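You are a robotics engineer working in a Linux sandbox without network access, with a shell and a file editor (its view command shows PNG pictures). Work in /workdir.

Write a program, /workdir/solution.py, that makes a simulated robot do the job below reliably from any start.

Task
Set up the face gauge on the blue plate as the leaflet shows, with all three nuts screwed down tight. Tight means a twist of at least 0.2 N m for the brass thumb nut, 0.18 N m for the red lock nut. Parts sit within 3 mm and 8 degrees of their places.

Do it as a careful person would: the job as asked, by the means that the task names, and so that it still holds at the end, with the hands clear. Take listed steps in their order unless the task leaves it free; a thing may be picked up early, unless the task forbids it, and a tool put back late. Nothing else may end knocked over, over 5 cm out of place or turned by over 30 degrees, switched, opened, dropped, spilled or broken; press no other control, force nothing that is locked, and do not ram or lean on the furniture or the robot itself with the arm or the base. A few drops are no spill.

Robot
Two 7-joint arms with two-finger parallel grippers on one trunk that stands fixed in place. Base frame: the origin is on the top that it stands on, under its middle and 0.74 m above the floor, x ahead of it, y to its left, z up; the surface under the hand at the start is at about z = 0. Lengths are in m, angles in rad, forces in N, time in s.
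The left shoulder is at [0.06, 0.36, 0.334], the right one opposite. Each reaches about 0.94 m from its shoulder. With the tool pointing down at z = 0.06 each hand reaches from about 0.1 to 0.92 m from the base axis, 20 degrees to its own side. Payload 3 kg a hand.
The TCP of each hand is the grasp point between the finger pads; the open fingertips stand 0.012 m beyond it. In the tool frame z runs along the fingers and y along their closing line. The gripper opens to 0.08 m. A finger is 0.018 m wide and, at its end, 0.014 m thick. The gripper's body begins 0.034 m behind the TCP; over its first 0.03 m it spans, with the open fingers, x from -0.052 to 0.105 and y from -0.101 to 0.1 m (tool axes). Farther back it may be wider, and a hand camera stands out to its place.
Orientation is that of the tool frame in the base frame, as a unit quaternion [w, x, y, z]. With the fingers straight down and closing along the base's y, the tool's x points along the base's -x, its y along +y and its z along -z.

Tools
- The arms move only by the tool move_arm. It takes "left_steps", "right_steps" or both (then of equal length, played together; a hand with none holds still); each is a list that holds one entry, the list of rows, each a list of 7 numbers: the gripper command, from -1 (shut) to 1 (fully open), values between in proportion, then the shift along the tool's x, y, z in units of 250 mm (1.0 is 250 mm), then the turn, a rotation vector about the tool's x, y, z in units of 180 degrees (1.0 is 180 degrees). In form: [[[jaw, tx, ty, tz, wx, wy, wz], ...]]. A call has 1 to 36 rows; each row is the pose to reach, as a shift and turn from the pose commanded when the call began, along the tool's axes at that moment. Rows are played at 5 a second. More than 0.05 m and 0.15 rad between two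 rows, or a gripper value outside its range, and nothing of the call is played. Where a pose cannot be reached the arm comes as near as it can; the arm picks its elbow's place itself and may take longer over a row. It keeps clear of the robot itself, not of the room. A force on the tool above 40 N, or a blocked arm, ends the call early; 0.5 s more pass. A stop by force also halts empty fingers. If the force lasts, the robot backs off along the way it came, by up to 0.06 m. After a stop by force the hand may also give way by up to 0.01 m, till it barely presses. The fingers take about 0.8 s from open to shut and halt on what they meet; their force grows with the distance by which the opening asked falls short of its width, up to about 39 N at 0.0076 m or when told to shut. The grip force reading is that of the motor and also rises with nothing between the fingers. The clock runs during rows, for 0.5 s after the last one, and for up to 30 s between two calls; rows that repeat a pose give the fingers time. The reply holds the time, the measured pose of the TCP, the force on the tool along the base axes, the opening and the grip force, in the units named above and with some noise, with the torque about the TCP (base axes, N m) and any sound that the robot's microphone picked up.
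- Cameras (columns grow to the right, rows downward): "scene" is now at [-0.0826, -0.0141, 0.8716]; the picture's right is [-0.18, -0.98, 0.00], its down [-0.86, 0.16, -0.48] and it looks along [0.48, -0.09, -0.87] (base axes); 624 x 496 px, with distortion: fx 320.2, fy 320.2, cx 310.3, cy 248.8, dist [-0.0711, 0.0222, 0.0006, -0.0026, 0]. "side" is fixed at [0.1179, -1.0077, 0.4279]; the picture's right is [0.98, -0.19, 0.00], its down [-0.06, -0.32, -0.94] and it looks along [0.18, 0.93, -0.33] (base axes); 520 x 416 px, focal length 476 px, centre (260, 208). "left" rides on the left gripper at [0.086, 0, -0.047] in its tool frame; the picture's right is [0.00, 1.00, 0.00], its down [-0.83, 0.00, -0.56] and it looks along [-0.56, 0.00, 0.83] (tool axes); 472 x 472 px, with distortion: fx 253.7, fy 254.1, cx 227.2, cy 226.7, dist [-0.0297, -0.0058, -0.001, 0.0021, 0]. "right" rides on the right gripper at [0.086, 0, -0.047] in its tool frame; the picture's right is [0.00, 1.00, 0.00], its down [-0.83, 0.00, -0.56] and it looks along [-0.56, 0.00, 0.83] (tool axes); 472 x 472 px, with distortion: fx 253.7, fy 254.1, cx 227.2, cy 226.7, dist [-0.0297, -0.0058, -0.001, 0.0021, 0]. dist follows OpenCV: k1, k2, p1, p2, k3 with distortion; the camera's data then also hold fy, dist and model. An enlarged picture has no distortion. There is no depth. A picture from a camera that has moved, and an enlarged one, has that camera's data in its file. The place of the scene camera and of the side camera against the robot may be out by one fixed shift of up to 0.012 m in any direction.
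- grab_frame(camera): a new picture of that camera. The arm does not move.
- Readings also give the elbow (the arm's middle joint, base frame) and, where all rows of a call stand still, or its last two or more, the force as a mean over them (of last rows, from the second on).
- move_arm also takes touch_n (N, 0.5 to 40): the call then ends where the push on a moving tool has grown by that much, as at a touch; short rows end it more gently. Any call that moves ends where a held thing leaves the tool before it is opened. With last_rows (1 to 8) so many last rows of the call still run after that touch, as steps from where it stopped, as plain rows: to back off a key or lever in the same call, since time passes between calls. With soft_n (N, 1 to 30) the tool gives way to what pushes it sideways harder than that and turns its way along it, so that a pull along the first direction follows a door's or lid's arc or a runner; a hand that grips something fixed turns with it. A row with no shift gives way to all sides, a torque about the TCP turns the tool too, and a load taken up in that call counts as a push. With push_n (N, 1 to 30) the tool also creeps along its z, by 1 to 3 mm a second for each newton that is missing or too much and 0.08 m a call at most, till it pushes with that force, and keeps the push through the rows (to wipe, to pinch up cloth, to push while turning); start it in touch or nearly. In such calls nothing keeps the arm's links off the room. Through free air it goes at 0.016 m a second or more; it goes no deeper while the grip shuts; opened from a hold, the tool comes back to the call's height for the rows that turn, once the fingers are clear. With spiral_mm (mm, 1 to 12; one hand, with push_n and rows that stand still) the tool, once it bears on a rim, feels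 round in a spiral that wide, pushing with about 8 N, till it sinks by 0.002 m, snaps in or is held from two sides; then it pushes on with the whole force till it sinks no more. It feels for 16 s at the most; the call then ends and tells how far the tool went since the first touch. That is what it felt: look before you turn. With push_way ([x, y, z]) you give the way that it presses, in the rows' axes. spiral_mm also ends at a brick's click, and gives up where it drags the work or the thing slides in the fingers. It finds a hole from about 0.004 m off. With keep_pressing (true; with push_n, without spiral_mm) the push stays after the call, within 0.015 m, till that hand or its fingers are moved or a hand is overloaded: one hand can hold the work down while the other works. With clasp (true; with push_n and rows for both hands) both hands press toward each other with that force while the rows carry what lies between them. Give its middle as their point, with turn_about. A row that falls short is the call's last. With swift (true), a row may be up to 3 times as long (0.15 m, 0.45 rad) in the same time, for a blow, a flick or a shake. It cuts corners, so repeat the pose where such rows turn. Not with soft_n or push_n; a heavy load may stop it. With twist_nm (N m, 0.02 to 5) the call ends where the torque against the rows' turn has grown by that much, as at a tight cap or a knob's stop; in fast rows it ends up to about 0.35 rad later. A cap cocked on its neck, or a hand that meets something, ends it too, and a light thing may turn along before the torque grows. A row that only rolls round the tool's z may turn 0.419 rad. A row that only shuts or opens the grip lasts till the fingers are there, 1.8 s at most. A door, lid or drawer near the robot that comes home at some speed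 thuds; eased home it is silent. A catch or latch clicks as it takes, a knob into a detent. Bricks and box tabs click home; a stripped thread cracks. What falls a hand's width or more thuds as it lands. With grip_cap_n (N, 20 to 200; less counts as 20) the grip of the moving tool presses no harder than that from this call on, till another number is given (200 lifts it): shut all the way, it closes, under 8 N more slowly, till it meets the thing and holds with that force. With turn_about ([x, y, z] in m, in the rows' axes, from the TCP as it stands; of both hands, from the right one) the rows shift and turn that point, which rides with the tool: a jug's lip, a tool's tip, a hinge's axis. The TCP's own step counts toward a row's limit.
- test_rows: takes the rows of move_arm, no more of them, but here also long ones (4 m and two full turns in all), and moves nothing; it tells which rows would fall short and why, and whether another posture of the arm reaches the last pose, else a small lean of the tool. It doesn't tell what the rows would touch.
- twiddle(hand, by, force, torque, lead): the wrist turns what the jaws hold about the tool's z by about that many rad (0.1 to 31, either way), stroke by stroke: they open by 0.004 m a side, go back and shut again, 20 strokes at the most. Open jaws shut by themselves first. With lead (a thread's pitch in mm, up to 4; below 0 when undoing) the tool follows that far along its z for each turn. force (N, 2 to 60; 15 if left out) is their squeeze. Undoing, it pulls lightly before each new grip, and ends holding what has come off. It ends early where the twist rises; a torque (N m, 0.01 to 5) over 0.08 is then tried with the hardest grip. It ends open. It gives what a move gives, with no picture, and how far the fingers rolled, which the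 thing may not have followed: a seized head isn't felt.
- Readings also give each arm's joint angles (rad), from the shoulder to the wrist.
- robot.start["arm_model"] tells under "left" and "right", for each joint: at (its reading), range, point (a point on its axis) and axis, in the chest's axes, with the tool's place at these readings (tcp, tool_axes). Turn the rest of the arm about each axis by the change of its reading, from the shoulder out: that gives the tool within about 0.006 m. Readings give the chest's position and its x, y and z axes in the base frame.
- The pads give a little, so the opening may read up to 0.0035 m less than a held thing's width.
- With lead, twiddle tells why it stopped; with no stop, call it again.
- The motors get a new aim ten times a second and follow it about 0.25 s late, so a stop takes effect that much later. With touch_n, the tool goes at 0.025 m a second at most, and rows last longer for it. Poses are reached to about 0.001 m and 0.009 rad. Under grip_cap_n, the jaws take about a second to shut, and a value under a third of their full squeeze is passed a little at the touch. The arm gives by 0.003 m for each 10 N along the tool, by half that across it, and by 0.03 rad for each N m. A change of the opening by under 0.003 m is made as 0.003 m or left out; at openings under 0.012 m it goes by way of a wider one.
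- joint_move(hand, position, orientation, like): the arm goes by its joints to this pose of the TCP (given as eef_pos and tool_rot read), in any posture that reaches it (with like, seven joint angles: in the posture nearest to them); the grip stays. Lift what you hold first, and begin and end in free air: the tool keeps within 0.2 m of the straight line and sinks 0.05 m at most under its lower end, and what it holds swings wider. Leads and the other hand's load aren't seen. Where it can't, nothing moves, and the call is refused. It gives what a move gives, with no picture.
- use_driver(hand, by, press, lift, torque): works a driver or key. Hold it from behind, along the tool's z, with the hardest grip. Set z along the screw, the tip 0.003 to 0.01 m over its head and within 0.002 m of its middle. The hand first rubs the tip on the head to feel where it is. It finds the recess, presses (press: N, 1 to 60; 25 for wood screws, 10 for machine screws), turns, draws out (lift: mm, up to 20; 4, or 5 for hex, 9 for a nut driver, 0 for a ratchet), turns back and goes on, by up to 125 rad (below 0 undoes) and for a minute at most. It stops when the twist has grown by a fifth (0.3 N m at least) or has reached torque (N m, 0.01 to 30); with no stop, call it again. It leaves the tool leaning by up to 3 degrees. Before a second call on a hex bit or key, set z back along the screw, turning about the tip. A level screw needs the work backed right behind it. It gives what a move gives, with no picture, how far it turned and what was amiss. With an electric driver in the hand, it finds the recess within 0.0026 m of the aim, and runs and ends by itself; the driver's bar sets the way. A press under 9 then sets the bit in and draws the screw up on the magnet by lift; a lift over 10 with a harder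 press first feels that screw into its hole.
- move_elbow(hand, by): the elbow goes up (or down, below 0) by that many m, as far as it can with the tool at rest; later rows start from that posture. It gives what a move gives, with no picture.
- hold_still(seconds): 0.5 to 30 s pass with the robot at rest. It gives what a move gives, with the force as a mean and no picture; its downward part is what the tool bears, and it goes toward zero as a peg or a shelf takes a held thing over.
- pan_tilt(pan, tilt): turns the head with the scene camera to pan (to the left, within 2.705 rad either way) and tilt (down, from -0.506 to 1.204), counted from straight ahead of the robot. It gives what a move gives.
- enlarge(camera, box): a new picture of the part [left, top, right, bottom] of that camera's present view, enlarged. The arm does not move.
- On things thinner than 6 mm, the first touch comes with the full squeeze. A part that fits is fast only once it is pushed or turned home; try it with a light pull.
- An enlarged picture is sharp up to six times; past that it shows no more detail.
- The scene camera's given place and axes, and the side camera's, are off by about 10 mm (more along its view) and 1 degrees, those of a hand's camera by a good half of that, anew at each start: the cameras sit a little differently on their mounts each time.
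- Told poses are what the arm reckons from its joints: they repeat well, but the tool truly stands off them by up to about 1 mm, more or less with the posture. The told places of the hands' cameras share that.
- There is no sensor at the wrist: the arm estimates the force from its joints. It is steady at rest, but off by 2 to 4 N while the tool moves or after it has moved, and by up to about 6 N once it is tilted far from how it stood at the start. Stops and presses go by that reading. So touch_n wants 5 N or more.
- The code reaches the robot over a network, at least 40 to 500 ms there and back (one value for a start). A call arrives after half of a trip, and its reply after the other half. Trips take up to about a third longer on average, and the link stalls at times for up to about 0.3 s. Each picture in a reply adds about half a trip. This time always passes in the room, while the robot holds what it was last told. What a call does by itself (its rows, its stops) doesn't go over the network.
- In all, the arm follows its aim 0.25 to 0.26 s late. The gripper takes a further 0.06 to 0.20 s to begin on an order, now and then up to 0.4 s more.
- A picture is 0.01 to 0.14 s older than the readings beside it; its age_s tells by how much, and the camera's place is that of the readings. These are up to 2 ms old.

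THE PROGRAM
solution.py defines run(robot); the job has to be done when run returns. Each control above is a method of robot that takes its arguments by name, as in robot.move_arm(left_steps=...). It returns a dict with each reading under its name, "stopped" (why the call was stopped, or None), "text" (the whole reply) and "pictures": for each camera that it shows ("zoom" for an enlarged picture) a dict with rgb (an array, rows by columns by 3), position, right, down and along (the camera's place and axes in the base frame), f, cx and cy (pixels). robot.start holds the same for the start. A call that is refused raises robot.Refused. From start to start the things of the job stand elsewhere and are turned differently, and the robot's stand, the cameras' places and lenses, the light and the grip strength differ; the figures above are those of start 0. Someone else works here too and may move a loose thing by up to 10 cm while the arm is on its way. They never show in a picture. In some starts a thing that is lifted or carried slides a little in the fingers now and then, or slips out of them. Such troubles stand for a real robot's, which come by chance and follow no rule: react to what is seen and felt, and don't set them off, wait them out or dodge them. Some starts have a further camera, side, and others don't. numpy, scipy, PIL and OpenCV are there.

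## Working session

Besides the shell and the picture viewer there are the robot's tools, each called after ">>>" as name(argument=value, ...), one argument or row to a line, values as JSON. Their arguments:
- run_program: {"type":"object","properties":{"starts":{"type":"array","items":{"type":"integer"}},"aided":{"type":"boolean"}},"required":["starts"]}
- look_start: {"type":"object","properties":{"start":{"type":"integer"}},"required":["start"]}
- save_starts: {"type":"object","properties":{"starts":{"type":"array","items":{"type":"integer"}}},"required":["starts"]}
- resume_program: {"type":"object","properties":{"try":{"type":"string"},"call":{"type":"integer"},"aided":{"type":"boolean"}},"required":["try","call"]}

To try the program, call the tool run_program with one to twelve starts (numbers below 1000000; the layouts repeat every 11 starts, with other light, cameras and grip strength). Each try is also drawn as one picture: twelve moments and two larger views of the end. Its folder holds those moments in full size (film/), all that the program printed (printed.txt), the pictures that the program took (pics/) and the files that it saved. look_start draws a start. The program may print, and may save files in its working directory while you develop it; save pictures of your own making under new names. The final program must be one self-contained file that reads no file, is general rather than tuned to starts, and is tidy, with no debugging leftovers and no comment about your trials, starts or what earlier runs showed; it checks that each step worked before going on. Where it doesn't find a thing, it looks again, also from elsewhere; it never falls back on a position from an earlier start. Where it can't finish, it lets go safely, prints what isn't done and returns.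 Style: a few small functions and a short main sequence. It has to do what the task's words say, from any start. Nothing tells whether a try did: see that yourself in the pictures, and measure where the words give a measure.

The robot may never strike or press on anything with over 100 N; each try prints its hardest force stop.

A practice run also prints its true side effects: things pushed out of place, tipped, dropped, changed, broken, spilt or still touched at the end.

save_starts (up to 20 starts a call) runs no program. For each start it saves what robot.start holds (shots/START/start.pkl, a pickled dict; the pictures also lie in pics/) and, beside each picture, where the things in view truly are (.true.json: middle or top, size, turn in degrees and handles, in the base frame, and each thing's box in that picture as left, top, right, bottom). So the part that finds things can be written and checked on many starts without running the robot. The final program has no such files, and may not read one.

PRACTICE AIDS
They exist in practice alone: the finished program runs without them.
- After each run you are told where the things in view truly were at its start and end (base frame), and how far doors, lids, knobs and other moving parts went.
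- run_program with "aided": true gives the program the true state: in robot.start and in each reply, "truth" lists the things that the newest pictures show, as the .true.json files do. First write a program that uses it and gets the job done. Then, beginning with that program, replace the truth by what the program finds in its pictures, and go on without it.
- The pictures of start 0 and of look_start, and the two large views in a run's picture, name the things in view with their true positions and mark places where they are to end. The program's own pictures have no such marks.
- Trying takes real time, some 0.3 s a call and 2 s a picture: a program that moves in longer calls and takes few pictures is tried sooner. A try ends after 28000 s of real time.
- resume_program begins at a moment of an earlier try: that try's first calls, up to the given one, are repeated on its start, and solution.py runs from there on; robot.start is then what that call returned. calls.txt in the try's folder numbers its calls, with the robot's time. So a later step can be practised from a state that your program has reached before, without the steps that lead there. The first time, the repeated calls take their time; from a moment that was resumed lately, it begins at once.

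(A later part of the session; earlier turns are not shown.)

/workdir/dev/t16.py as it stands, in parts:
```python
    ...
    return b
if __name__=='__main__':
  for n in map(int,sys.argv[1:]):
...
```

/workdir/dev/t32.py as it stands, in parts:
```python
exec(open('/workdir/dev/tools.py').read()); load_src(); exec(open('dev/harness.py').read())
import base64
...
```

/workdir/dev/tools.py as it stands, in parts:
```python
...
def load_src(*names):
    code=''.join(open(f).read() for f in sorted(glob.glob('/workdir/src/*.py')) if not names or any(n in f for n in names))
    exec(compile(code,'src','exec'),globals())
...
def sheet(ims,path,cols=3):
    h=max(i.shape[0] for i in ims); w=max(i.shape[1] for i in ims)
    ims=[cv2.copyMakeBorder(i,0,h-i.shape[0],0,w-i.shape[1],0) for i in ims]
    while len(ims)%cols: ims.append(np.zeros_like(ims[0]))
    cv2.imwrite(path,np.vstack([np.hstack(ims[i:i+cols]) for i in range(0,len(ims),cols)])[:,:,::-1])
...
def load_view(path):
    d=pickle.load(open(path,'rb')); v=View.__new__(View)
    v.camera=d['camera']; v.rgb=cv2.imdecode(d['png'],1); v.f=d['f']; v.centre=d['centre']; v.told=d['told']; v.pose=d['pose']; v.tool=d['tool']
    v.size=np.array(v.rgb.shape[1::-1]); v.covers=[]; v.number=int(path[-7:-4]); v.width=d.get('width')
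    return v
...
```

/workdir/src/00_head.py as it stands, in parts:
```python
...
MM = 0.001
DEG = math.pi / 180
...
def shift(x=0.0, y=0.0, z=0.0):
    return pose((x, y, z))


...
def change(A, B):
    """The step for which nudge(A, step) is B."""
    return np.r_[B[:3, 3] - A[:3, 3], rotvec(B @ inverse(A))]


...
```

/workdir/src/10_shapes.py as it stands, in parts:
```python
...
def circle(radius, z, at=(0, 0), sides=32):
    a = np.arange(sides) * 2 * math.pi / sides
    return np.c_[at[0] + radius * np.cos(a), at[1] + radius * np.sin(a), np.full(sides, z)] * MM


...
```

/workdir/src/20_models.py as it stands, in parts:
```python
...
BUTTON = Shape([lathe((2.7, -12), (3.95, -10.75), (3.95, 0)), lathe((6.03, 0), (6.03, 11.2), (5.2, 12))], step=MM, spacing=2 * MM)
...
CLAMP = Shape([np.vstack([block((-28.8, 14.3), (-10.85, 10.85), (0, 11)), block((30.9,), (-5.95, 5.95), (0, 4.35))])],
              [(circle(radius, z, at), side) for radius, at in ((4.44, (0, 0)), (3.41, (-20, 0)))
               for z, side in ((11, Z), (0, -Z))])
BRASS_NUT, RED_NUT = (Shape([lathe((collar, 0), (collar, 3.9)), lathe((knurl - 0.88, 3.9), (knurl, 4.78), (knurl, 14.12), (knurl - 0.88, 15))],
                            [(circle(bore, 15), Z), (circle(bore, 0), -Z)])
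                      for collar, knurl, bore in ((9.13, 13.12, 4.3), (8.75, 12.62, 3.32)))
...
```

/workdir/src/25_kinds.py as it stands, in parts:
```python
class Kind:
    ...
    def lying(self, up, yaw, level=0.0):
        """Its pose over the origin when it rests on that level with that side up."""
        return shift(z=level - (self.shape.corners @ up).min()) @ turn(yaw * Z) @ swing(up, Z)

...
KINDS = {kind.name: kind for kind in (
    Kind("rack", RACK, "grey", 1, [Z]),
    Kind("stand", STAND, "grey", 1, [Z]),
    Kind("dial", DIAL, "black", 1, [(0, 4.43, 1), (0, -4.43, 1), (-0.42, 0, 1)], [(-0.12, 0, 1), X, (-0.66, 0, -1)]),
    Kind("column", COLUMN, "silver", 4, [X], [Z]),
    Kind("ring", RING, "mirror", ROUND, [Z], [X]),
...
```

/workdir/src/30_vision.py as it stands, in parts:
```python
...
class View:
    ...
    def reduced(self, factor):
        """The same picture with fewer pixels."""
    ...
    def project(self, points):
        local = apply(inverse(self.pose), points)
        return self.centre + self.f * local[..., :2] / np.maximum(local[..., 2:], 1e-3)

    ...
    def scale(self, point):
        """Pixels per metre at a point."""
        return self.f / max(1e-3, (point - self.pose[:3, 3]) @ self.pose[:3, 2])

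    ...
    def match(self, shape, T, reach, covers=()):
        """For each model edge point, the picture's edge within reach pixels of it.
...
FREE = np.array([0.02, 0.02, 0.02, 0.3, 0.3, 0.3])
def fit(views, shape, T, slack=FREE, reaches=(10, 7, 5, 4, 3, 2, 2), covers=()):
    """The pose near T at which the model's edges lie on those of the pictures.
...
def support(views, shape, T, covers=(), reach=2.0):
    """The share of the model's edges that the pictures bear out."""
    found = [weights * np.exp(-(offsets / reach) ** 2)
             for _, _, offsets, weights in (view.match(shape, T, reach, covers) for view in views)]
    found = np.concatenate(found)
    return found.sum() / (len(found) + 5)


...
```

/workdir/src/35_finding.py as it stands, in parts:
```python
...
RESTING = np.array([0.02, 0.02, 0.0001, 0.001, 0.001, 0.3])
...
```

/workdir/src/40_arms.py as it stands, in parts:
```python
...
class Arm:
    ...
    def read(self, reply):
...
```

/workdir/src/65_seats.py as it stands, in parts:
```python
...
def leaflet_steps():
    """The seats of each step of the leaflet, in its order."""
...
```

```bash
cd /workdir && cat dev/tools.py; ls runs/018_start204 | head -30
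```

```text
OFFLINE=True
import pickle, glob, json, sys, time
def load_src(*names):
    code=''.join(open(f).read() for f in sorted(glob.glob('/workdir/src/*.py')) if not names or any(n in f for n in names))
    exec(compile(code,'src','exec'),globals())
def overlay(view,items,zoom=2,covers=()):
    im=cv2.resize(view.rgb,None,fx=zoom,fy=zoom,interpolation=cv2.INTER_CUBIC)
    for k,(shape,T) in enumerate(items):
        _,px,_=view.edges(shape,T,covers)
        for u,v in (px+0.5)*zoom-0.5: cv2.circle(im,(int(round(u)),int(round(v))),1 if zoom>=2 else 0,[(255,0,0),(0,255,0),(255,0,255),(255,255,0),(0,255,255)][k%5],-1)
    return im
def sheet(ims,path,cols=3):
    h=max(i.shape[0] for i in ims); w=max(i.shape[1] for i in ims)
    ims=[cv2.copyMakeBorder(i,0,h-i.shape[0],0,w-i.shape[1],0) for i in ims]
    while len(ims)%cols: ims.append(np.zeros_like(ims[0]))
    cv2.imwrite(path,np.vstack([np.hstack(ims[i:i+cols]) for i in range(0,len(ims),cols)])[:,:,::-1])
def measure(make,p0,views,Ts,free,reaches=(4,3,2,2,1.5),shared=False,slack=None,eps=0.05,covers=()):
    """Fit model parameters (dict) together with one pose per view (or one shared pose)."""
    p=dict(p0); Ts=list(Ts); nT=1 if shared else len(views)
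    for reach in reaches:
        sh=make(p); ds=[]
        for k in free:
            q=dict(p); q[k]+=eps; ds.append(make(q))
        n=len(free)+6*nT; H=np.zeros((n,n)); g=np.zeros(n); res=[]
        H[range(len(free)),range(len(free))]+=1.0
        for j in range(nT): H[len(free)+6*j+np.arange(6),len(free)+6*j+np.arange(6)]+=1/np.square(FREE if slack is None else slack)
        for i,v in enumerate(views):
            j=0 if shared else i; T=Ts[j]
            P,N,o,w=v.match(sh,T,reach,covers)
            if not len(P): continue
            J=v.sensitivity(P,N,T[:3,3]); A=np.zeros((len(P),n)); A[:,len(free)+6*j:len(free)+6*j+6]=J
            L=apply(inverse(T),P); idx=cKDTree(sh.points).query(L)[1]; tg=sh.tangents[idx]
            for k,d in enumerate(ds):
                ii=cKDTree(np.c_[d.points,0.01*np.abs(d.tangents)]).query(np.c_[L,0.01*np.abs(tg)])[1]
                dv=d.points[ii]-L; t2=d.tangents[ii]; dv-=t2*(dv*t2).sum(1,keepdims=True)
                A[:,k]=np.clip((J[:,:3]*(dv@T[:3,:3].T)).sum(1)/eps,-20,20)
            w=w/(1+(o/(0.5*reach))**2); H+=A.T@(A*w[:,None]); g+=A.T@(o*w); res.append(np.sqrt((w*o*o).sum()/w.sum()))
        x=np.linalg.solve(H,g)
        for k,name in enumerate(free): p[name]=float(p[name]+x[k])
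        for j in range(nT): Ts[j]=nudge(Ts[j],x[len(free)+6*j:len(free)+6*j+6])
    print({k:round(p[k],2) for k in free},'rms',np.round(res,2))
    return p,Ts
def load_view(path):
    d=pickle.load(open(path,'rb')); v=View.__new__(View)
    v.camera=d['camera']; v.rgb=cv2.imdecode(d['png'],1); v.f=d['f']; v.centre=d['centre']; v.told=d['told']; v.pose=d['pose']; v.tool=d['tool']
    v.size=np.array(v.rgb.shape[1::-1]); v.covers=[]; v.number=int(path[-7:-4]); v.width=d.get('width')
    return v
def load_views(run):
    d=glob.glob(f'/workdir/runs/{run:03d}_*')[0]
    return {v.number:v for v in map(load_view,sorted(glob.glob(d+'/view_*.pkl')))}
def load_views(run,start=None):
    d=glob.glob(f'/workdir/runs/{run:03d}_start{"*" if start is None else start}')[0]
    return {v.number:v for v in map(load_view,sorted(glob.glob(d+'/view_*.pkl')))}
calls.txt
film
film.png
log.txt
pics
printed.txt
solution.py
state_82.pkl
view_001.pkl
view_002.pkl
view_003.pkl
view_004.pkl
view_005.pkl
view_006.pkl
view_007.pkl
view_008.pkl
view_009.pkl
view_010.pkl
view_011.pkl
view_012.pkl
view_013.pkl
view_014.pkl
view_015.pkl
view_016.pkl
view_017.pkl
view_018.pkl
view_019.pkl
view_020.pkl
view_021.pkl
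view_022.pkl
```

```bash
cd /workdir && export OMP_NUM_THREADS=1 && cat > dev/show.py <<'E'
# python dev/show.py RUN START N [N...] -> /tmp/s.png
exec(open('/workdir/dev/tools.py').read()); load_src()
run,start=int(sys.argv[1]),int(sys.argv[2]); d=glob.glob(f'/workdir/runs/{run:03d}_start{start}')[0]
ims=[]
for n in sys.argv[3:]:
    v=load_view(f'{d}/view_{int(n):03d}.pkl'); im=v.rgb.copy()
    if len(sys.argv)>4 and im.shape[1]>700: im=cv2.resize(im,None,fx=472/im.shape[0],fy=472/im.shape[0],interpolation=cv2.INTER_AREA)
    cv2.putText(im,n,(5,20),0,0.7,(255,255,0),2); ims.append(im)
sheet(ims,'/tmp/s.png',min(3,len(ims)))
E
python dev/show.py 18 204 1 && cp /tmp/s.png /tmp/s1.png && python dev/show.py 18 204 21 23 8 9 10 11
```

```text
(no output)
```

View /tmp/s1.png

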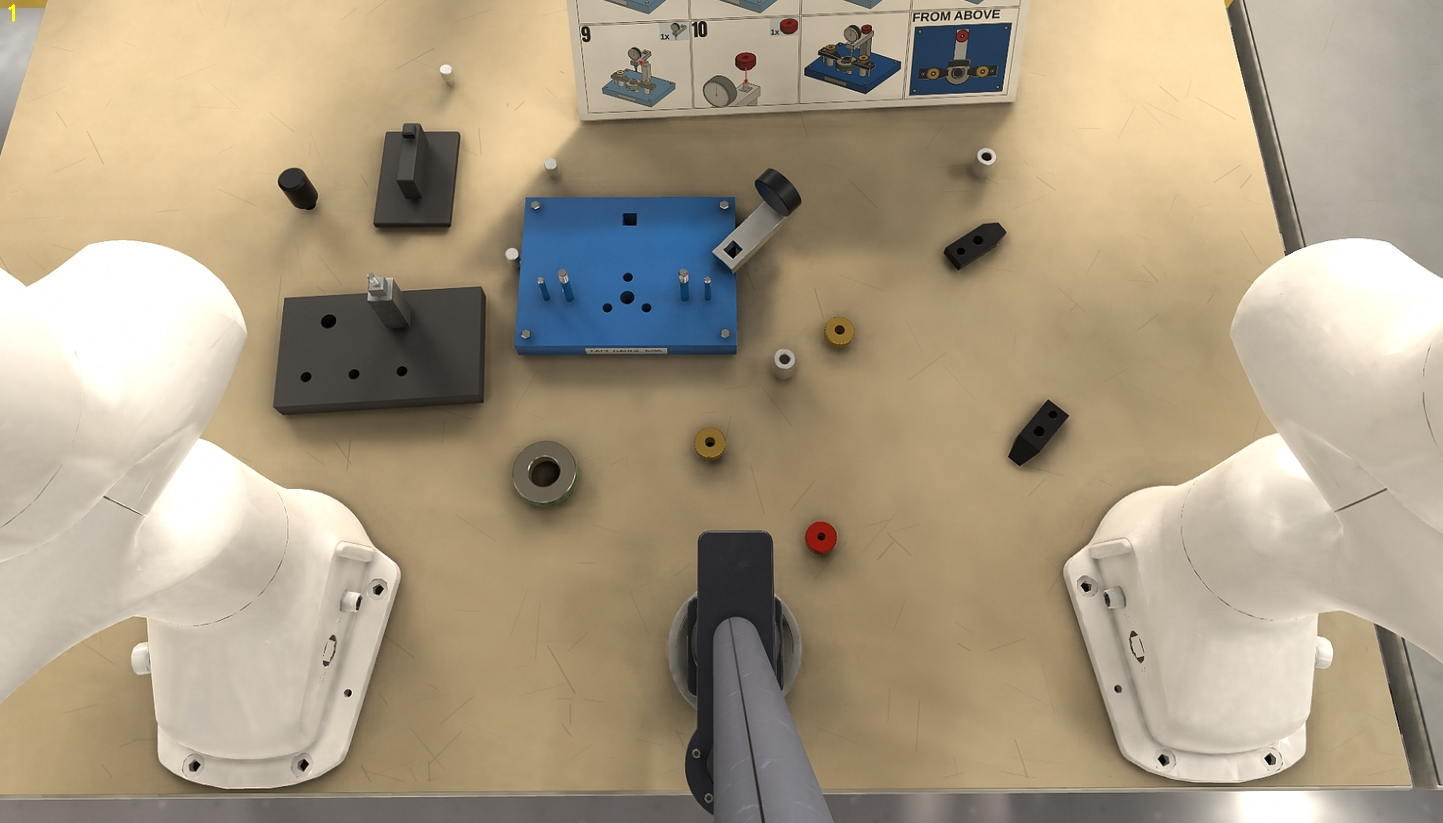

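View /tmp/s.png

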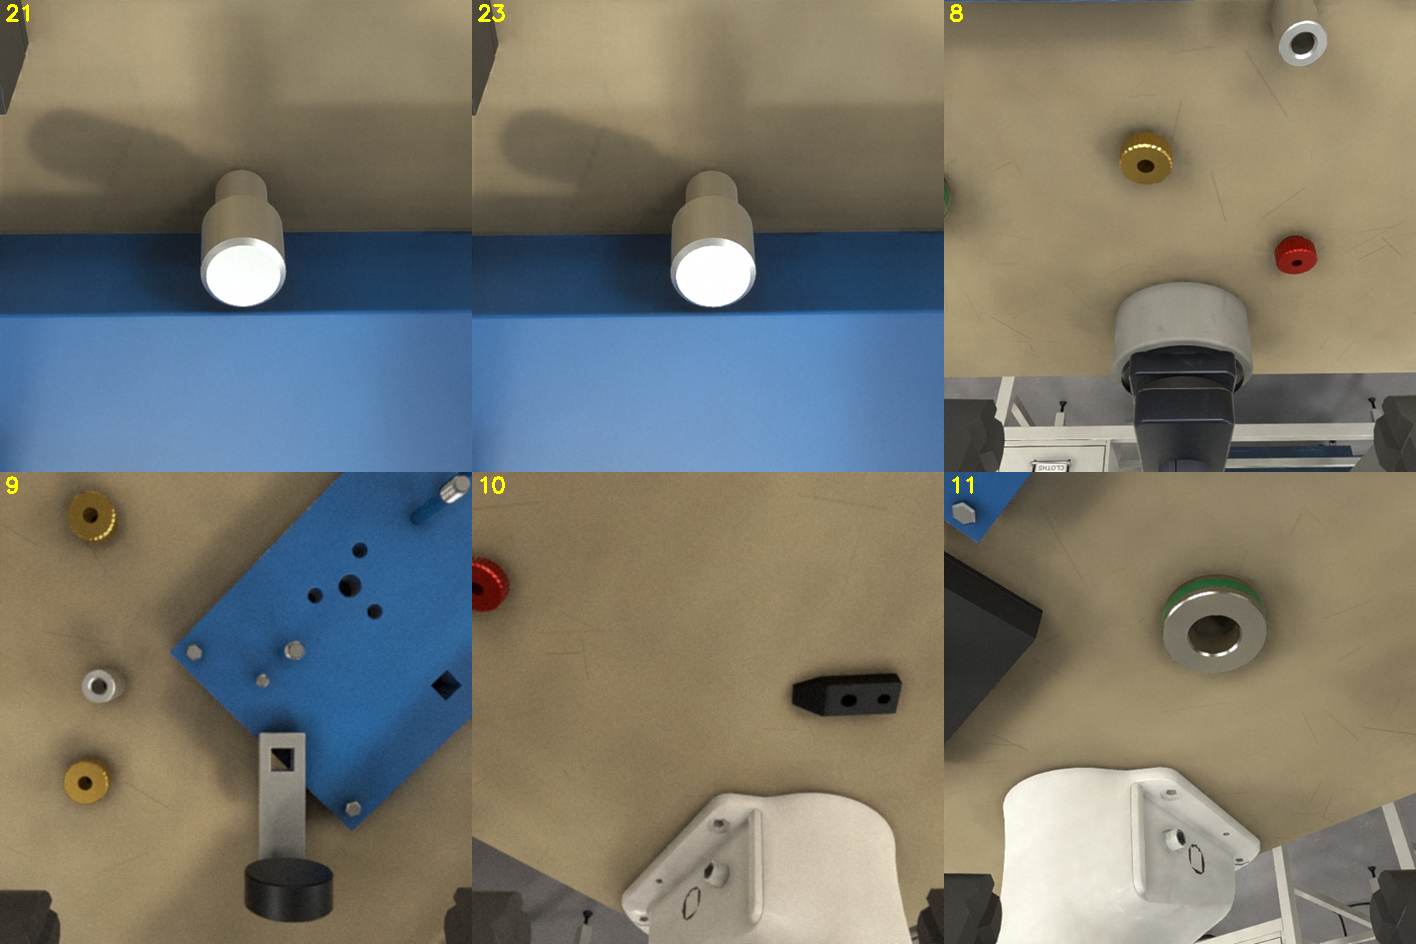

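```bash
cd /workdir && f() { grep -v "] check \|] found " runs/018_start$1/log.txt | cut -c1-${2:-200}; }; f 201 | sed -n '1,60p'
```

```text
[  27|  5] plate 0.7987 [0.2333, 0.0364, 0.0479]
[  42|  8] plate 0.8176 [0.2474, 0.0434, 0.0132]
[  88|  9] mounts [[1.13, 4.12, -8.9, 0.37, -0.56, 0.03], [1.95, -3.68, 7.33, 0.21, 0.05, 0.28]] rms 0.3069
[  90| 10] leaflet 0.9925000071525574 [0.464, -0.1, 0.0] -7.5
[ 271| 75] left no route
[ 272| 75] right no route
[ 273| 76] right no route
[ 274| 77] left no route
[ 295| 80] STATE bearings 43
[ 297| 83] direct 3.1131
[ 297| 83] hold button [0.3979, -0.0413, 0.012] left tcp [-0.0, 0.0, 13.5] z [0.0, 0.0, -1.0] x [-1.0, 0.0, -0.0] w 12 c 1.6 0.2594 0.008
[ 326| 84] inspect 10 button [0.75, 0.75, 0.39, 0.32] [0.3, 0.8, -0.0] [-0.0, -0.0, 1.0]
[ 330| 86] direct 2.7732
[ 344| 86] in None [0.71, -0.35, 0.3, 0.06, 0.22, 0.13]
[ 346| 86] closed left 11.0 of 12.06 25.2 [-1.1, -1.6, 0.2]
[ 351| 87] deliver 0.2699 tcp [0.6, -0.5, 13.9] z [0.0, 0.0, -1.0] x [-0.9, 0.5, -0.0] w 12 c 0.0
[ 363| 87] plate 11 0.8326 [-0.09, 0.07, -0.11, 0.05, -0.06, 0.03]
[ 366| 87] in hand 12 button 0.7761 1 [0.4, 0.37, -0.46, -0.09, 0.21, 0.01]
[ 370| 87] lowered True [-0.39, 0.0, 0.52] [-0.8, 0.9, 0.7]
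[ 379| 87] seated 13 0.7509 [-0.11, -0.05, 0.16, 0.01, -0.03, 0.02] t 157.2
[ 379| 87] STATE button 73
[ 415|111] direct 11.0494
[ 415|111] hold button [0.1293, 0.2522, 0.012] right tcp [-3.8, 0.0, 16.5] z [0.5, 0.0, -0.87] x [-0.9, 0.0, -0.5] w 12 c 2.5 2.1571 0.008
[ 453|112] inspect 14 button [0.52, 0.39, 0.2] [-1.8, -0.4, 0.0] [0.0, -0.0, 1.0]
[ 488|135] direct 10.5611
[ 516|135] in None [0.47, -0.89, -0.21, 0.29, 0.09, -0.04]
[ 519|135] closed right 10.6 of 12.06 25.2 [-1.1, 0.5, 0.3]
[ 524|136] deliver 5.6007 tcp [2.4, -4.1, 16.3] z [-0.25, 0.44, -0.86] x [0.4, -0.7, -0.5] w 12 c 0.0
[ 528|136] right refused it found no way there; nothing moved
[ 548|137] plate 15 0.8261 [0.59, -0.51, 0.0, 0.06, 0.06, -0.03]
[ 552|137] in hand 16 button 0.568 1 [0.77, 0.17, -0.61, -0.06, -0.02, 0.04]
[ 559|137] lowered False [-0.33, 0.3, 0.19] [-0.4, -1.6, 1.3]
[ 567|137] seated 17 0.7271 [0.01, 0.23, 0.32, -0.04, -0.0, -0.08] t 252.1
[ 567|137] STATE button 104
[ 567|137] direct None
[ 568|139] relay (np.float64(7.729333358194313), 'tcp [0.0, -0.0, 13.5] z [-0.0, 0.0, -1.0] x [1.0, -0.0, -0.0] w 12 c 1.6')
[ 568|139] hold button [0.1745, 0.0334, 0.006] left tcp [-7.5, 0.0, -9.5] z [1.0, 0.0, 0.0] x [0.0, 0.0, -1.0] w 8 c 2.3 1.8258 0.008
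[ 569|139] right no route
[ 569|139] TROUBLE the right arm found no way
[ 573|139] direct None
[ 574|140] relay (np.float64(7.979284353290796), 'tcp [0.0, -0.0, 13.5] z [-0.0, 0.0, -1.0] x [1.0, -0.0, -0.0] w 12 c 1.6')
[ 574|140] hold button [0.1745, 0.0334, 0.006] right tcp [-7.5, 0.0, -9.5] z [1.0, 0.0, 0.0] x [0.0, 0.0, -1.0] w 8 c 2.3 1.8551 0.008
[ 575|141] right no route
[ 575|141] TROUBLE the right arm found no way
[ 579|141] direct None
[ 582|144] relay (np.float64(10.862076570258848), 'tcp [-1.9, 0.0, 17.2] z [0.26, 0.0, -0.97] x [-1.0, 0.0, -0.3] w 12 c 2.6')
[ 582|144] hold button [0.1745, 0.0334, 0.006] right tcp [7.5, 0.0, -9.5] z [-1.0, 0.0, -0.0] x [-0.0, 0.0, 1.0] w 8 c 2.3 3.9426 0.008
[ 582|144] right no route
[ 582|144] TROUBLE the right arm found no way
[ 582|144] direct None
[ 585|147] relay None
[ 587|149] right no route
[ 587|149] TROUBLE the right arm found no way
[ 587|149] direct None
[ 589|151] relay None
[ 592|154] shift aside button
[ 592|154] hold button [0.1745, 0.0334, 0.006] left tcp [-7.5, 0.0, 6.0] z [1.0, 0.0, 0.0] x [0.0, 0.0, -1.0] w 12 c 1.3 2.2291 0.008
[ 593|154] right no route
[ 593|154] TROUBLE the right arm found no way
[ 593|154] direct None
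```

```bash
cd /workdir && f() { grep -v "] check \|] found " runs/018_start$1/log.txt | cut -c1-${2:-200}; }; f 203 | grep -n "STATE" ; f 203 | sed -n '38,85p'
```

```text
9:[ 405| 89] STATE bearings 72
22:[ 485|101] STATE button 100
34:[ 576|109] STATE button 129
46:[ 694|121] STATE button 161
[ 619|120] direct 3.115
[ 641|120] in None [-0.58, -0.31, 0.5, -0.07, 0.41, 0.43]
[ 643|120] closed right 11.0 of 12.06 23.8 [-0.2, 1.2, 1.0]
[ 651|121] deliver 0.5073 tcp [-0.6, -0.3, 14.3] z [-0.0, -0.0, -1.0] x [0.0, -1.0, 0.0] w 12 c 0.0
[ 672|121] plate 27 0.761 [-0.02, 0.67, -0.53, -0.05, -0.06, -0.01]
[ 677|121] in hand 28 button 0.7426 1 [0.75, 0.5, -0.92, -0.6, -0.06, 0.01]
[ 686|121] lowered True [-0.37, -0.15, 0.5] [-0.7, 1.1, 1.2]
[ 694|121] seated 29 0.5553 [-0.2, -0.15, 1.31, 0.03, -0.04, -0.02] t 368.4
[ 694|121] STATE button 161
[ 772|176] direct 8.8837
[ 772|176] hold pilot [0.089, 0.0019, 0.0246] right tcp [2.5, 0.0, 24.1] z [-0.71, 0.0, -0.71] x [-0.7, 0.0, 0.7] w 24 c 0.8 3.7009 0.008
[ 815|177] inspect 30 pilot [0.85, 0.85] [-0.1, 0.1, -0.0] [0.0, -0.0, 1.0]
[ 885|231] direct 8.6465
[ 935|231] in None [0.48, 0.16, -0.3, 0.05, 0.18, 0.42]
[ 938|231] closed right 24.1 of 24.46 23.7 [-0.4, 1.4, 0.2]
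[ 944|231] deliver 3.5024 tcp [3.1, 0.2, 23.8] z [-0.71, -0.0, -0.7] x [-0.7, -0.0, 0.7] w 24 c 0.0
[ 946|232] right no route
[ 946|232] TROUBLE the right arm found no way
[ 951|232] deliver 8.625 tcp [3.1, 0.2, 23.8] z [-0.71, -0.0, -0.7] x [-0.7, -0.0, 0.7] w 24 c 0.0
[ 952|233] right no route
[ 952|233] TROUBLE the right arm found no way
[ 953|234] deliver None tcp [3.1, 0.2, 23.8] z [-0.71, -0.0, -0.7] x [-0.7, -0.0, 0.7] w 24 c 0.0
[ 959|234] in hand 31 pilot 0.8252 1 [-0.06, 0.02, 0.59, -0.01, 0.09, -0.04]
[ 964|234] in hand 32 pilot 0.8157 1 [0.0, 0.0, -0.01, 0.02, -0.02, -0.01]
[ 966|235] right no route
[ 966|235] TROUBLE the right arm found no way
[ 966|236] deliver None tcp [3.4, 0.1, 24.3] z [-0.71, -0.0, -0.71] x [-0.7, -0.0, 0.7] w 24 c 0.0
[ 975|236] in hand 33 pilot 0.8196 1 [-0.01, -0.0, 0.01, -0.0, 0.02, -0.02]
[ 981|236] in hand 34 pilot 0.8209 1 [-0.0, 0.01, 0.0, 0.02, -0.0, -0.02]
[ 982|237] right no route
[ 982|237] TROUBLE the right arm found no way
[ 983|238] deliver None tcp [3.4, 0.2, 24.3] z [-0.71, -0.0, -0.71] x [-0.7, -0.0, 0.7] w 24 c 0.0
[ 991|238] in hand 35 pilot 0.8162 1 [-0.02, 0.0, 0.02, 0.03, 0.0, -0.01]
[ 997|238] in hand 36 pilot 0.8226 1 [0.02, -0.01, -0.01, 0.01, -0.0, -0.01]
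[ 998|239] right no route
[ 998|239] TROUBLE the right arm found no way
[ 999|240] deliver None tcp [3.4, 0.1, 24.3] z [-0.71, -0.0, -0.71] x [-0.7, -0.0, 0.7] w 24 c 0.0
[1007|240] in hand 37 pilot 0.8231 1 [-0.02, 0.0, 0.02, 0.03, 0.01, -0.02]
[1014|240] in hand 38 pilot 0.8276 1 [0.01, -0.0, -0.01, 0.02, -0.02, -0.01]
[1016|241] right no route
[1016|241] TROUBLE the right arm found no way
[1016|242] deliver None tcp [3.4, 0.1, 24.3] z [-0.71, -0.0, -0.71] x [-0.7, -0.0, 0.7] w 24 c 0.0
[1024|242] in hand 39 pilot 0.8128 1 [-0.0, 0.0, 0.0, 0.02, 0.0, -0.03]
[1030|242] in hand 40 pilot 0.8181 1 [0.02, -0.0, -0.02, 0.01, 0.01, -0.02]
[1032|243] right no route
[1032|243] TROUBLE the right arm found no way
[1033|243] deliver None tcp [3.4, 0.2, 24.3] z [-0.71, -0.0, -0.71] x [-0.7, -0.0, 0.7] w 24 c 0.0
[1039|243] in hand 41 pilot 0.8196 1 [-0.02, 0.01, 0.01, 0.03, 0.0, -0.02]
```

```bash
cd /workdir && f() { grep -v "] check \|] found " runs/018_start$1/log.txt | cut -c1-${2:-200}; }; f 199 | grep -n "STATE" | tr '\n' ';' ; f 199 | awk '/STATE sleeve/{c++} c>=2' | head -n 42
```

```text
9:[ 555|178] STATE bearings 64;21:[ 636|187] STATE button 92;33:[ 740|199] STATE button 122;45:[ 844|209] STATE button 153;57:[ 940|225] STATE pilot 176;69:[1042|232] STATE ring 210;81:[1136|244] STATE sleeve 241;96:[1205|256] STATE sleeve 274;[1205|256] STATE sleeve 274
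[1211|259] direct None
[1212|260] relay None
[1212|260] direct 1.5739
[1212|260] hold clamp [0.356, -0.2321, 0.0055] left tcp [-0.0, 0.0, 13.5] z [0.0, 0.0, -1.0] x [-1.0, 0.0, -0.0] w 22 c 0.7 0.5603 0.008
[1228|261] inspect 44 clamp [0.43, 0.51, 0.5, 0.43, 0.33, 0.21] [-1.6, 0.7, 0.0] [-0.0, -0.0, -1.0]
[1228|261] direct None
[1229|261] relay (np.float64(3.4599379213768158), 'tcp [8.0, 0.0, 12.5] z [0.0, 0.0, -1.0] x [-1.0, 0.0, -0.0] w 22 c 0.8')
[1234|261] in None [0.37, -0.34, 0.48, 0.12, -0.02, -0.13]
[1235|261] closed left 21.6 of 21.7 39.4 [-1.9, -0.2, 0.9]
[1238|261] deliver None tcp [-12.4, -0.1, -2.9] z [0.0, 0.0, 1.0] x [1.0, 0.0, -0.0] w 22 c 0.0
[1241|262] in hand 45 clamp 0.3559 37 [-3.42, -0.06, 0.65, 0.01, -1.05, 0.39]
[1241|262] hand over tcp [-9.1, 0.0, -3.4] z [0.02, 0.0, 1.0] x [1.0, -0.0, -0.0] w 22 c 0.0 tcp [12.0, 0.0, 12.5] z [0.0, 0.0, -1.0] x [-1.0, 0.0, -0.0] w 22 c 1.5
[1254|264] in hand 46 clamp 0.3513 37 [0.7, 0.03, -0.3, 0.02, -0.74, 0.06]
[1262|264] offered 47 0.4127 [-0.55, -0.31, 0.21, -0.09, 0.22, 0.08]
[1269|264] in None [-0.08, 0.28, -0.02, -0.01, -0.44, 0.11]
[1270|264] closed right 21.6 of 21.7 39.2 [-0.7, 3.0, -0.3]
[1279|264] deliver 0.5709 tcp [11.9, -0.2, 12.2] z [-0.0, -0.0, -1.0] x [-1.0, -0.0, 0.0] w 22 c 0.0
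[1291|264] plate 48 0.7495 [-0.35, -0.15, 0.03, 0.06, -0.03, -0.0]
[1294|265] in hand 49 clamp 0.4372 37 [2.2, -0.02, 1.77, -0.08, 2.03, 0.06]
[1301|265] lowered True [0.67, -0.76, 22.66] [-0.6, 1.7, -1.3]
[1321|265] spiral None [0.24, -2.14, 22.67] [1.2, 2.3, 7.4]
[1323|265] TROUBLE the clamp did not go into its seat
[1324|265] deliver 0.1944 tcp [13.6, -0.1, 14.5] z [0.03, -0.0, -1.0] x [-1.0, -0.0, -0.0] w 22 c 0.0
[1330|265] plate 50 0.7605 [-0.46, -0.19, 0.04, 0.06, -0.02, -0.02]
[1332|265] in hand 51 clamp 0.4038 37 [0.14, 0.01, 0.31, -0.1, 1.55, -0.05]
[1339|265] lowered True [-0.23, 0.49, 22.05] [-2.5, 1.4, -0.3]
[1357|265] spiral None [1.32, -1.77, 21.68] [0.7, 3.7, 6.1]
[1359|265] TROUBLE the clamp did not go into its seat
[1360|265] deliver 0.2032 tcp [13.4, -0.1, 15.2] z [0.06, -0.0, -1.0] x [-1.0, -0.0, -0.1] w 22 c 0.0
[1364|266] plate 52 0.7709 [-0.61, -0.45, -0.03, 0.05, -0.02, -0.01]
[1367|266] in hand 53 clamp 0.4166 37 [0.6, 0.0, -0.71, -0.1, 0.51, -0.13]
[1373|266] lowered True [0.27, 0.56, 22.49] [-0.2, 1.0, 0.7]
[1389|266] spiral None [1.6, -1.72, 22.31] [1.6, 5.8, 7.4]
[1391|266] TROUBLE the clamp did not go into its seat
[1393|266] deliver 0.203 tcp [13.9, -0.1, 14.6] z [0.07, -0.01, -1.0] x [-1.0, -0.0, -0.1] w 22 c 0.0
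[1397|266] plate 54 0.7727 [-0.3, -0.31, -0.04, 0.06, -0.0, -0.02]
[1400|267] in hand 55 clamp 0.4091 37 [-1.78, -0.05, -0.0, 0.19, 1.7, -0.06]
[1405|267] lowered True [0.19, 0.39, 22.21] [-1.0, 2.2, -0.5]
[1426|267] spiral None [-0.12, -1.54, 21.68] [2.8, 0.7, 7.0]
[1428|267] TROUBLE the clamp did not go into its seat
[1430|267] deliver 0.2242 tcp [11.7, -0.1, 14.8] z [0.1, -0.0, -1.0] x [-1.0, -0.0, -0.1] w 22 c 0.0
```

```bash
cd /workdir && f() { grep -v "] check \|] found " runs/018_start$1/log.txt | cut -c1-${2:-200}; }; f 198 | grep -n "STATE" | tr '\n' ';' ; echo; f 198 | grep -B3 -A1 "not where it was" | head -n 24; f 198 260 | awk '/STATE clamp/{c++} c>=2' | head -n 40
```

```text
9:[ 441| 89] STATE bearings 81;22:[ 528| 97] STATE button 114;38:[ 673|114] STATE button 157;79:[1069|169] STATE button 249;91:[1153|182] STATE pilot 279;103:[1211|188] STATE ring 310;115:[1287|197] STATE sleeve 344;127:[1354|207] STATE sleeve 376;139:[1404|210] STATE clamp 409;152:[1465|214] STATE clamp 441;
[ 531|100] direct 2.9783
[ 531|100] hold button [0.3557, 0.0606, 0.012] left tcp [-0.0, 0.0, 13.5] z [0.0, 0.0, -1.0] x [-1.0, 0.0, -0.0] w 12 c 1.6 0.2982 0.008
[ 539|100] inspect 24 button [0.4, 0.45, 0.24, 0.34] [-4.1, 2.9, -0.0] [0.0, 0.0, 1.0]
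[ 539|100] TROUBLE the button is not where it was seen
[ 570|108] direct 4.162
--
[ 673|115] direct None
[ 701|137] relay None
[ 751|139] inspect 30 button [0.03, 0.02, 0.35, 0.29, 0.07, 0.02] [7.5, 4.7, 0.0] [-0.0, 0.0, 1.0]
[ 751|139] TROUBLE the button is not where it was seen
[ 805|146] direct None
--
[1972|295] direct None
[1972|295] relay None
[1993|297] inspect 80 brass nut [-0.23, -0.25] [-2.3, -0.4, -0.0] [-0.0, -0.0, 1.0]
[1993|297] TROUBLE the brass nut is not where it was seen
[1998|297] seated 81 0.7618 [0.24, -0.03, 2.28, 0.05, 0.08, 0.13] t 1258.7
[2002|301] direct 1.6982
[2002|301] hold brass nut [0.2957, -0.0598, 0.0702] left tcp [-0.0, 0.0, 16.5] z [0.0, 0.0, -1.0] x [-1.0, 0.0, -0.0] w 26 c 1.5 0.1156 0.008
[2012|302] inspect 82 brass nut [0.35, 0.41] [0.3, -1.3, -2.1] [-0.0, 0.01, 1.0]
[2012|302] TROUBLE the brass nut is not where it was seen
[2018|302] seated 83 0.7616 [0.28, -0.02, 1.77, 0.04, 0.09, 0.2] t 1271.6
[2023|307] direct 1.6857
[2023|307] hold brass nut [0.2958, -0.0598, 0.0697] left tcp [-0.0, 0.0, 16.5] z [0.0, 0.0, -1.0] x [-1.0, 0.0, -0.0] w 26 c 1.5 0.1061 0.008
[1465|214] STATE clamp 441
[1471|220] direct 1.8096
[1471|220] hold brass nut [0.1758, -0.1583, 0.0075] left tcp [-0.0, 0.0, 16.5] z [0.0, 0.0, -1.0] x [-1.0, 0.0, -0.0] w 26 c 1.5 0.228 0.008
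[1483|220] inspect 67 brass nut [0.83, 0.83, 0.56, 0.44] [-1.1, -0.7, 0.0] [0.0, 0.0, 1.0]
[1489|227] direct 1.7983
[1500|227] in None [-0.14, -0.35, -0.51, 0.06, -0.1, -0.0]
[1501|227] closed left 24.7 of 26.2 42.3 [1.7, 1.3, -0.3]
[1509|229] deliver 0.0943 tcp [-0.1, -0.3, 16.2] z [0.0, 0.0, -1.0] x [0.5, 0.9, 0.0] w 26 c 0.0
[1521|230] plate 68 0.7967 [0.96, -0.86, 0.22, 0.11, 0.09, -0.03]
[1525|230] in hand 69 brass nut 0.7267 1 [0.71, 0.83, -0.78, 1.06, 0.38, -0.0]
[1539|230] lowered True [-0.04, -0.1, 7.53] [0.1, 0.4, -0.3]
[1611|230] twiddle [0.2949, -0.0599, 0.0812] [0.3, 0.8, -1.3] -3.313 0.0389 ['fingers rolled: 19.722', 'strokes: 7']
[1690|230] twiddle [0.295, -0.0598, 0.0805] [-1.0, -0.3, -0.6] -3.311 0.0389 ['fingers rolled: 15.708', 'strokes: 6']
[1741|230] twiddle [0.2946, -0.0597, 0.0813] [0.6, -0.2, -1.6] -2.281 0.0386 ['fingers rolled: 5.096', 'strokes: 4', 'stopped: the twist at the wrist rose to the torque asked for']
[1747|230] seated 70 0.3231 [-0.1, -0.09, 3.37, 0.03, -0.03, 0.0] t 1103.3
[1747|230] TROUBLE the brass nut is not on its thread
[1752|231] seated 71 0.397 [-0.1, -0.1, 1.19, 0.02, -0.03, -0.01] t 1107.4
[1779|240] direct None
[1780|240] relay None
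[1784|245] direct 3.5003
[1784|245] hold brass nut [0.322, -0.401, 0.0075] right tcp [-0.0, 0.0, 16.5] z [0.0, 0.0, -1.0] x [-1.0, 0.0, -0.0] w 26 c 1.5 1.594 0.008
[1800|246] inspect 73 brass nut [0.83, 0.84, 0.58, 0.42] [-0.6, -1.0, -0.0] [0.0, 0.0, 1.0]
[1804|250] direct 3.3057
[1811|250] in None [-0.36, -0.55, 0.21, -0.06, 0.1, -0.05]
[1812|250] closed right 25.0 of 26.2 41.9 [0.3, -0.1, 1.5]
[1819|254] deliver 0.7627 tcp [-0.3, -0.6, 16.7] z [-0.0, -0.0, -1.0] x [0.5, 0.9, -0.0] w 26 c 0.0
[1822|254] right refused it found no way there; nothing moved
[1824|254] right refused it found no way there; nothing moved
[1825|255] right refused it found no way there; nothing moved
[1827|255] right refused it found no way there; nothing moved
[1827|255] TROUBLE the right arm found no way
[1832|258] deliver 2.4924 tcp [-0.3, -0.6, 16.7] z [-0.0, -0.0, -1.0] x [0.5, 0.9, -0.0] w 26 c 0.0
[1835|258] right refused it found no way there; nothing moved
[1836|258] right refused it found no way there; nothing moved
[1837|258] right refused it found no way there; nothing moved
[1838|259] right refused it found no way there; nothing moved
[1838|259] TROUBLE the right arm found no way
[1841|261] deliver 4.1306 tcp [-0.3, -0.6, 16.7] z [-0.0, -0.0, -1.0] x [0.5, 0.9, -0.0] w 26 c 0.0
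[1843|261] right refused it found no way there; nothing moved
[1845|262] right refused it found no way there; nothing moved
```

```bash
cd /workdir && export OMP_NUM_THREADS=1 && python dev/show.py 18 199 44 45 46 47 49 51 && cp /tmp/s.png /tmp/s1.png && python dev/show.py 18 198 24 30 70 71 81 82; grep -n "twiddle\|joint_move" runs/018_start198/calls.txt | tail -n 60 | cut -c1-250 | head -n 12
```

```text
222:222 502.1 s joint_move
236:236 524.4 s joint_move
237:237 529.9 s joint_move
250:250 554.8 s joint_move
251:251 557.4 s joint_move
252:252 560.1 s joint_move
253:253 562.6 s joint_move
266:266 587.9 s joint_move
267:267 589.7 s joint_move
280:280 609.0 s joint_move
294:294 632.6 s joint_move
311:311 659.3 s joint_move
```

View /tmp/s1.png

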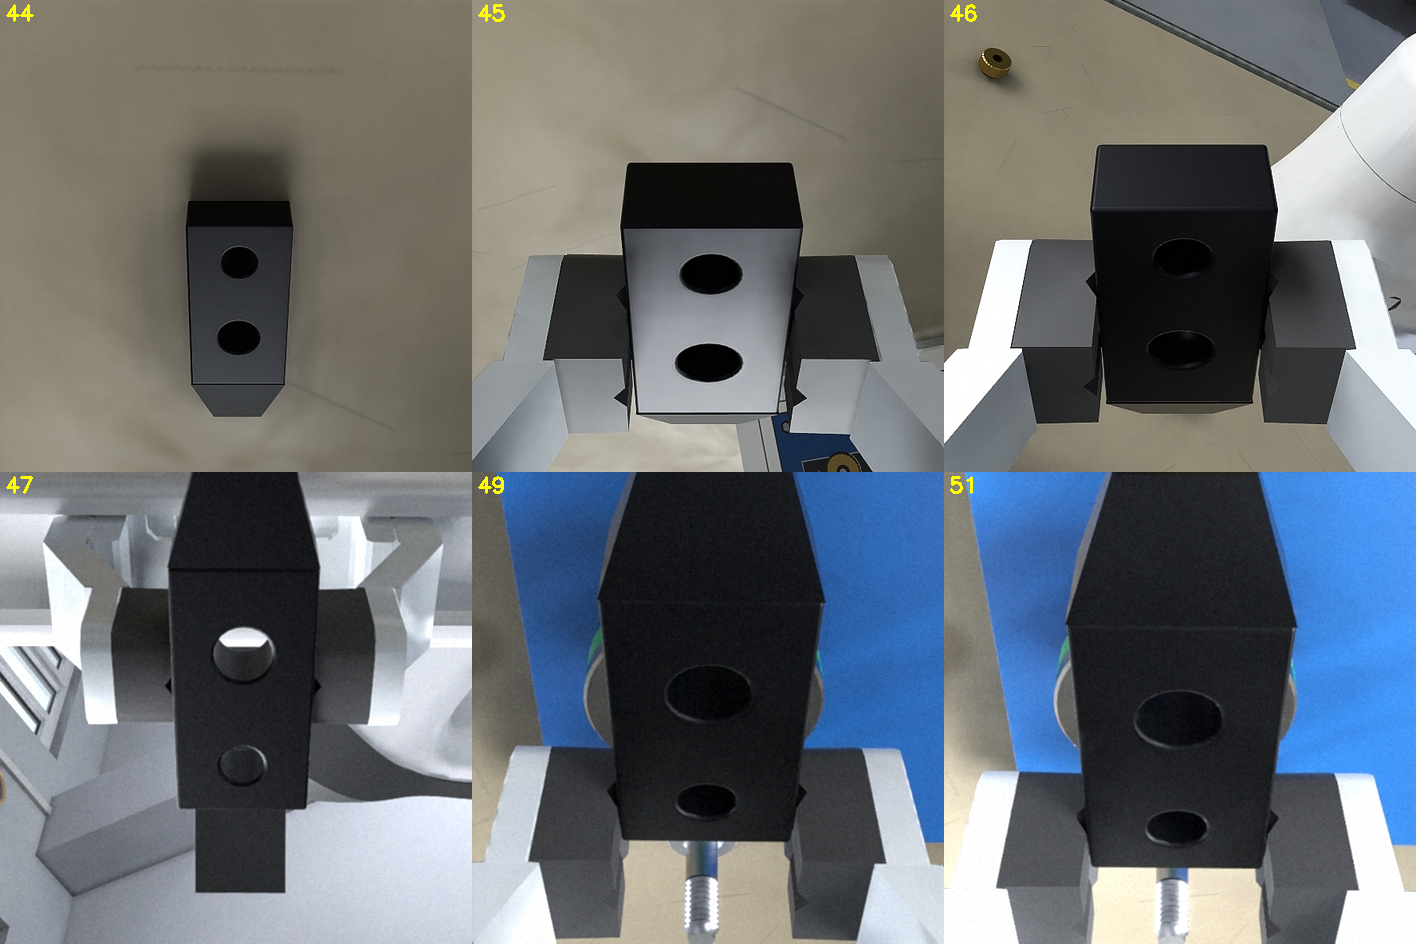

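View /tmp/s.png

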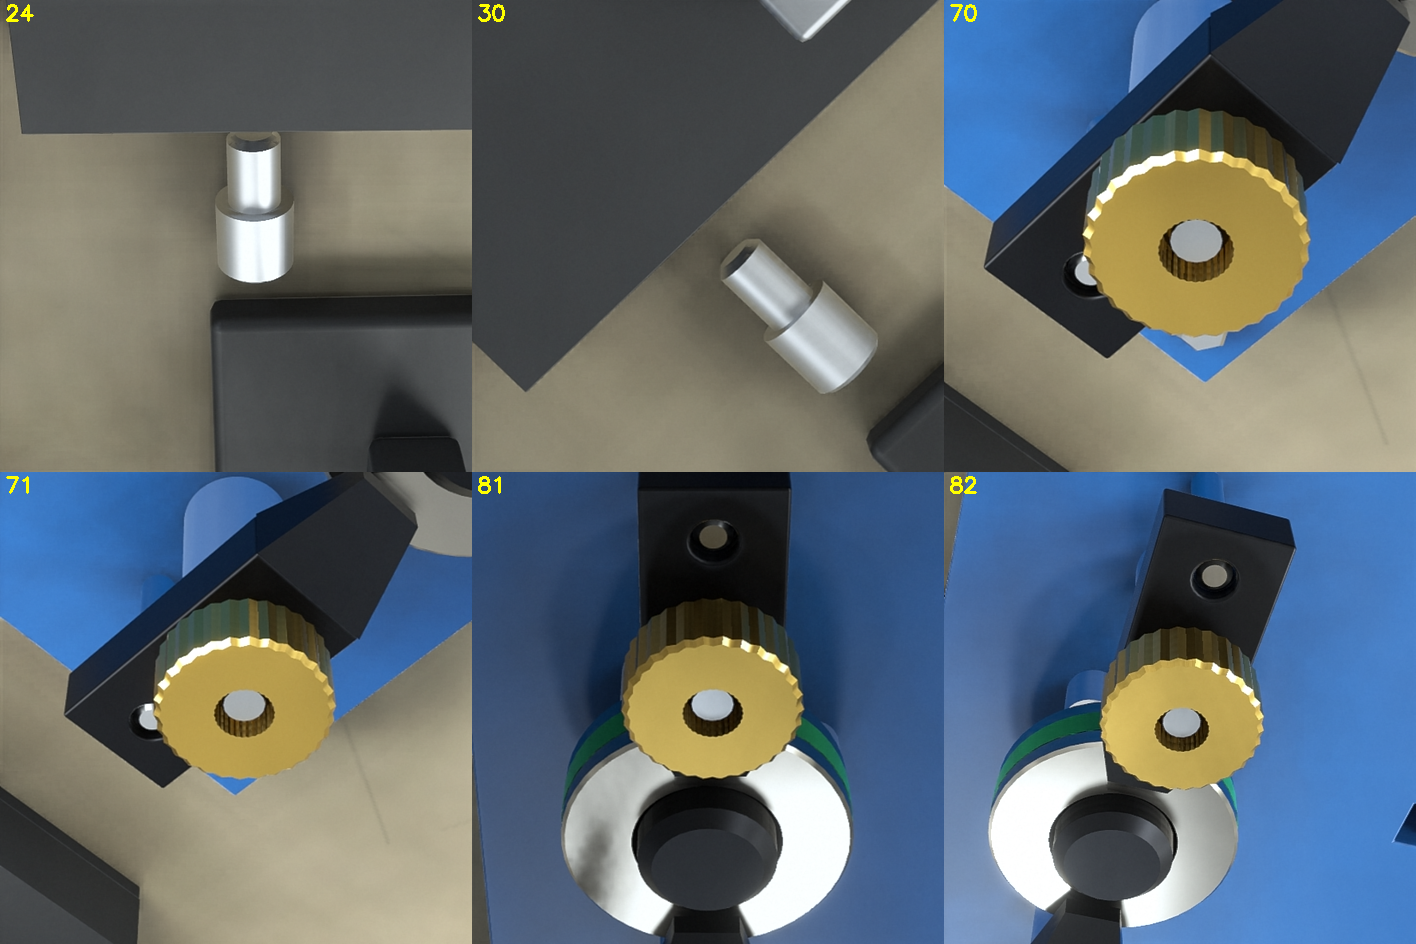

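```bash
cd /workdir && export OMP_NUM_THREADS=1 && cat > dev/t40.py <<'E'
exec(open('/workdir/dev/tools.py').read()); load_src()
def st(start,call): return pickle.load(open(f'runs/018_start{start}/state_{call}.pkl','rb'))
def dots(v,shape,T,zoom=3,covers=(),crop=True):
    im=cv2.resize(v.rgb,None,fx=zoom,fy=zoom,interpolation=cv2.INTER_CUBIC)
    im=(255*(im/255.)**0.6).astype(np.uint8)
    P,N,o,w=v.match(shape,T,2.0,covers); px=v.project(P)
    for (a,b),q in zip((px+0.5)*zoom-0.5,w*np.exp(-(o/2)**2)): cv2.circle(im,(int(round(a)),int(round(b))),1,(int(255*(1-q)),int(255*q),0),-1)
    c=(px.mean(0)*zoom).astype(int); c=np.clip(c,235,np.array(im.shape[1::-1])-235)
    return im[c[1]-235:c[1]+235,c[0]-235:c[0]+235]
if __name__=='__main__':
  ims=[]
  v=load_view('runs/018_start199/view_044.pkl'); s=st(199,274)
  T=[T for k,T,_ in s['things'] if k=='clamp' and T[0,3]>0.3][0]; print(T.round(3), v.scale(T[:3,3]))
  for dx in (0,-2,2):
    T2=fit([v],CLAMP,T@shift(x=dx*MM),RESTING); print(support([v],CLAMP,T2),T2[:3,3]); 
  ims.append(dots(v,CLAMP,T,2)); T2=fit([v],CLAMP,T,RESTING); ims.append(dots(v,CLAMP,T2,2))
  T3=fit([v],CLAMP,T,FREE); print(support([v],CLAMP,T3),change(T,T3)/MM); ims.append(dots(v,CLAMP,T3,2))
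  v=load_view('runs/018_start198/view_030.pkl'); print(v.scale(np.array([0.353,0.062,0.006])))
  best=max(((support([v],BUTTON,T),T) for a in range(0,360,20) for T in [fit([v],BUTTON,shift(0.353,0.062)@KINDS['button'].lying(X,a*DEG),RESTING,(20,14,10,7,5,3,2))]),key=lambda o:o[0]); print(best[0],best[1].round(4)); ims.append(dots(v,BUTTON,best[1],2))
  v=load_view('runs/018_start198/view_070.pkl'); s=st(198,441); T=s['plate']@leaflet_steps()[5][0].place; v=v.reduced(4500/v.scale(T[:3,3])); ims.append(dots(v,BRASS_NUT,T,3)); print(support([v],BRASS_NUT,T))
  T2=fit([v],BRASS_NUT,T,[0.002,0.002,0.0001,0.001,0.001,0.001]); print(support([v],BRASS_NUT,T2),change(T,T2)/MM); ims.append(dots(v,BRASS_NUT,T2,3))
  sheet(ims,'/tmp/s.png')
E
python dev/t40.py
```

```text
[[ 0.934  0.356  0.     0.355]
 [-0.356  0.934  0.    -0.232]
 [-0.    -0.     1.    -0.   ]
 [ 0.     0.     0.     1.   ]] 4499.053023659012
0.2790048950467606 [ 3.54979817e-01 -2.31550480e-01  1.20469817e-05]
0.3103811508825062 [ 3.53912530e-01 -2.31136901e-01  7.75296685e-06]
0.2770928382607865 [ 3.56434587e-01 -2.32094533e-01  1.40866171e-05]
0.28217224915689326 [-5.65372579e-01  5.07972068e-02 -2.89773094e-01  4.64844717e+00
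  6.81684239e+01 -1.41442056e+01]
6944.685096769422
0.781888485048475 [[ 0.      0.0176  0.9998  0.3539]
 [-0.     -0.9998  0.0176  0.0623]
 [ 1.     -0.     -0.      0.006 ]
 [ 0.      0.      0.      1.    ]]
0.27460058472276744
0.8254173234107406 [-1.74408277e+00  1.78754138e-02  1.22899646e-03 -3.02469808e-02
 -6.37132517e-02 -3.13955137e-03]
```

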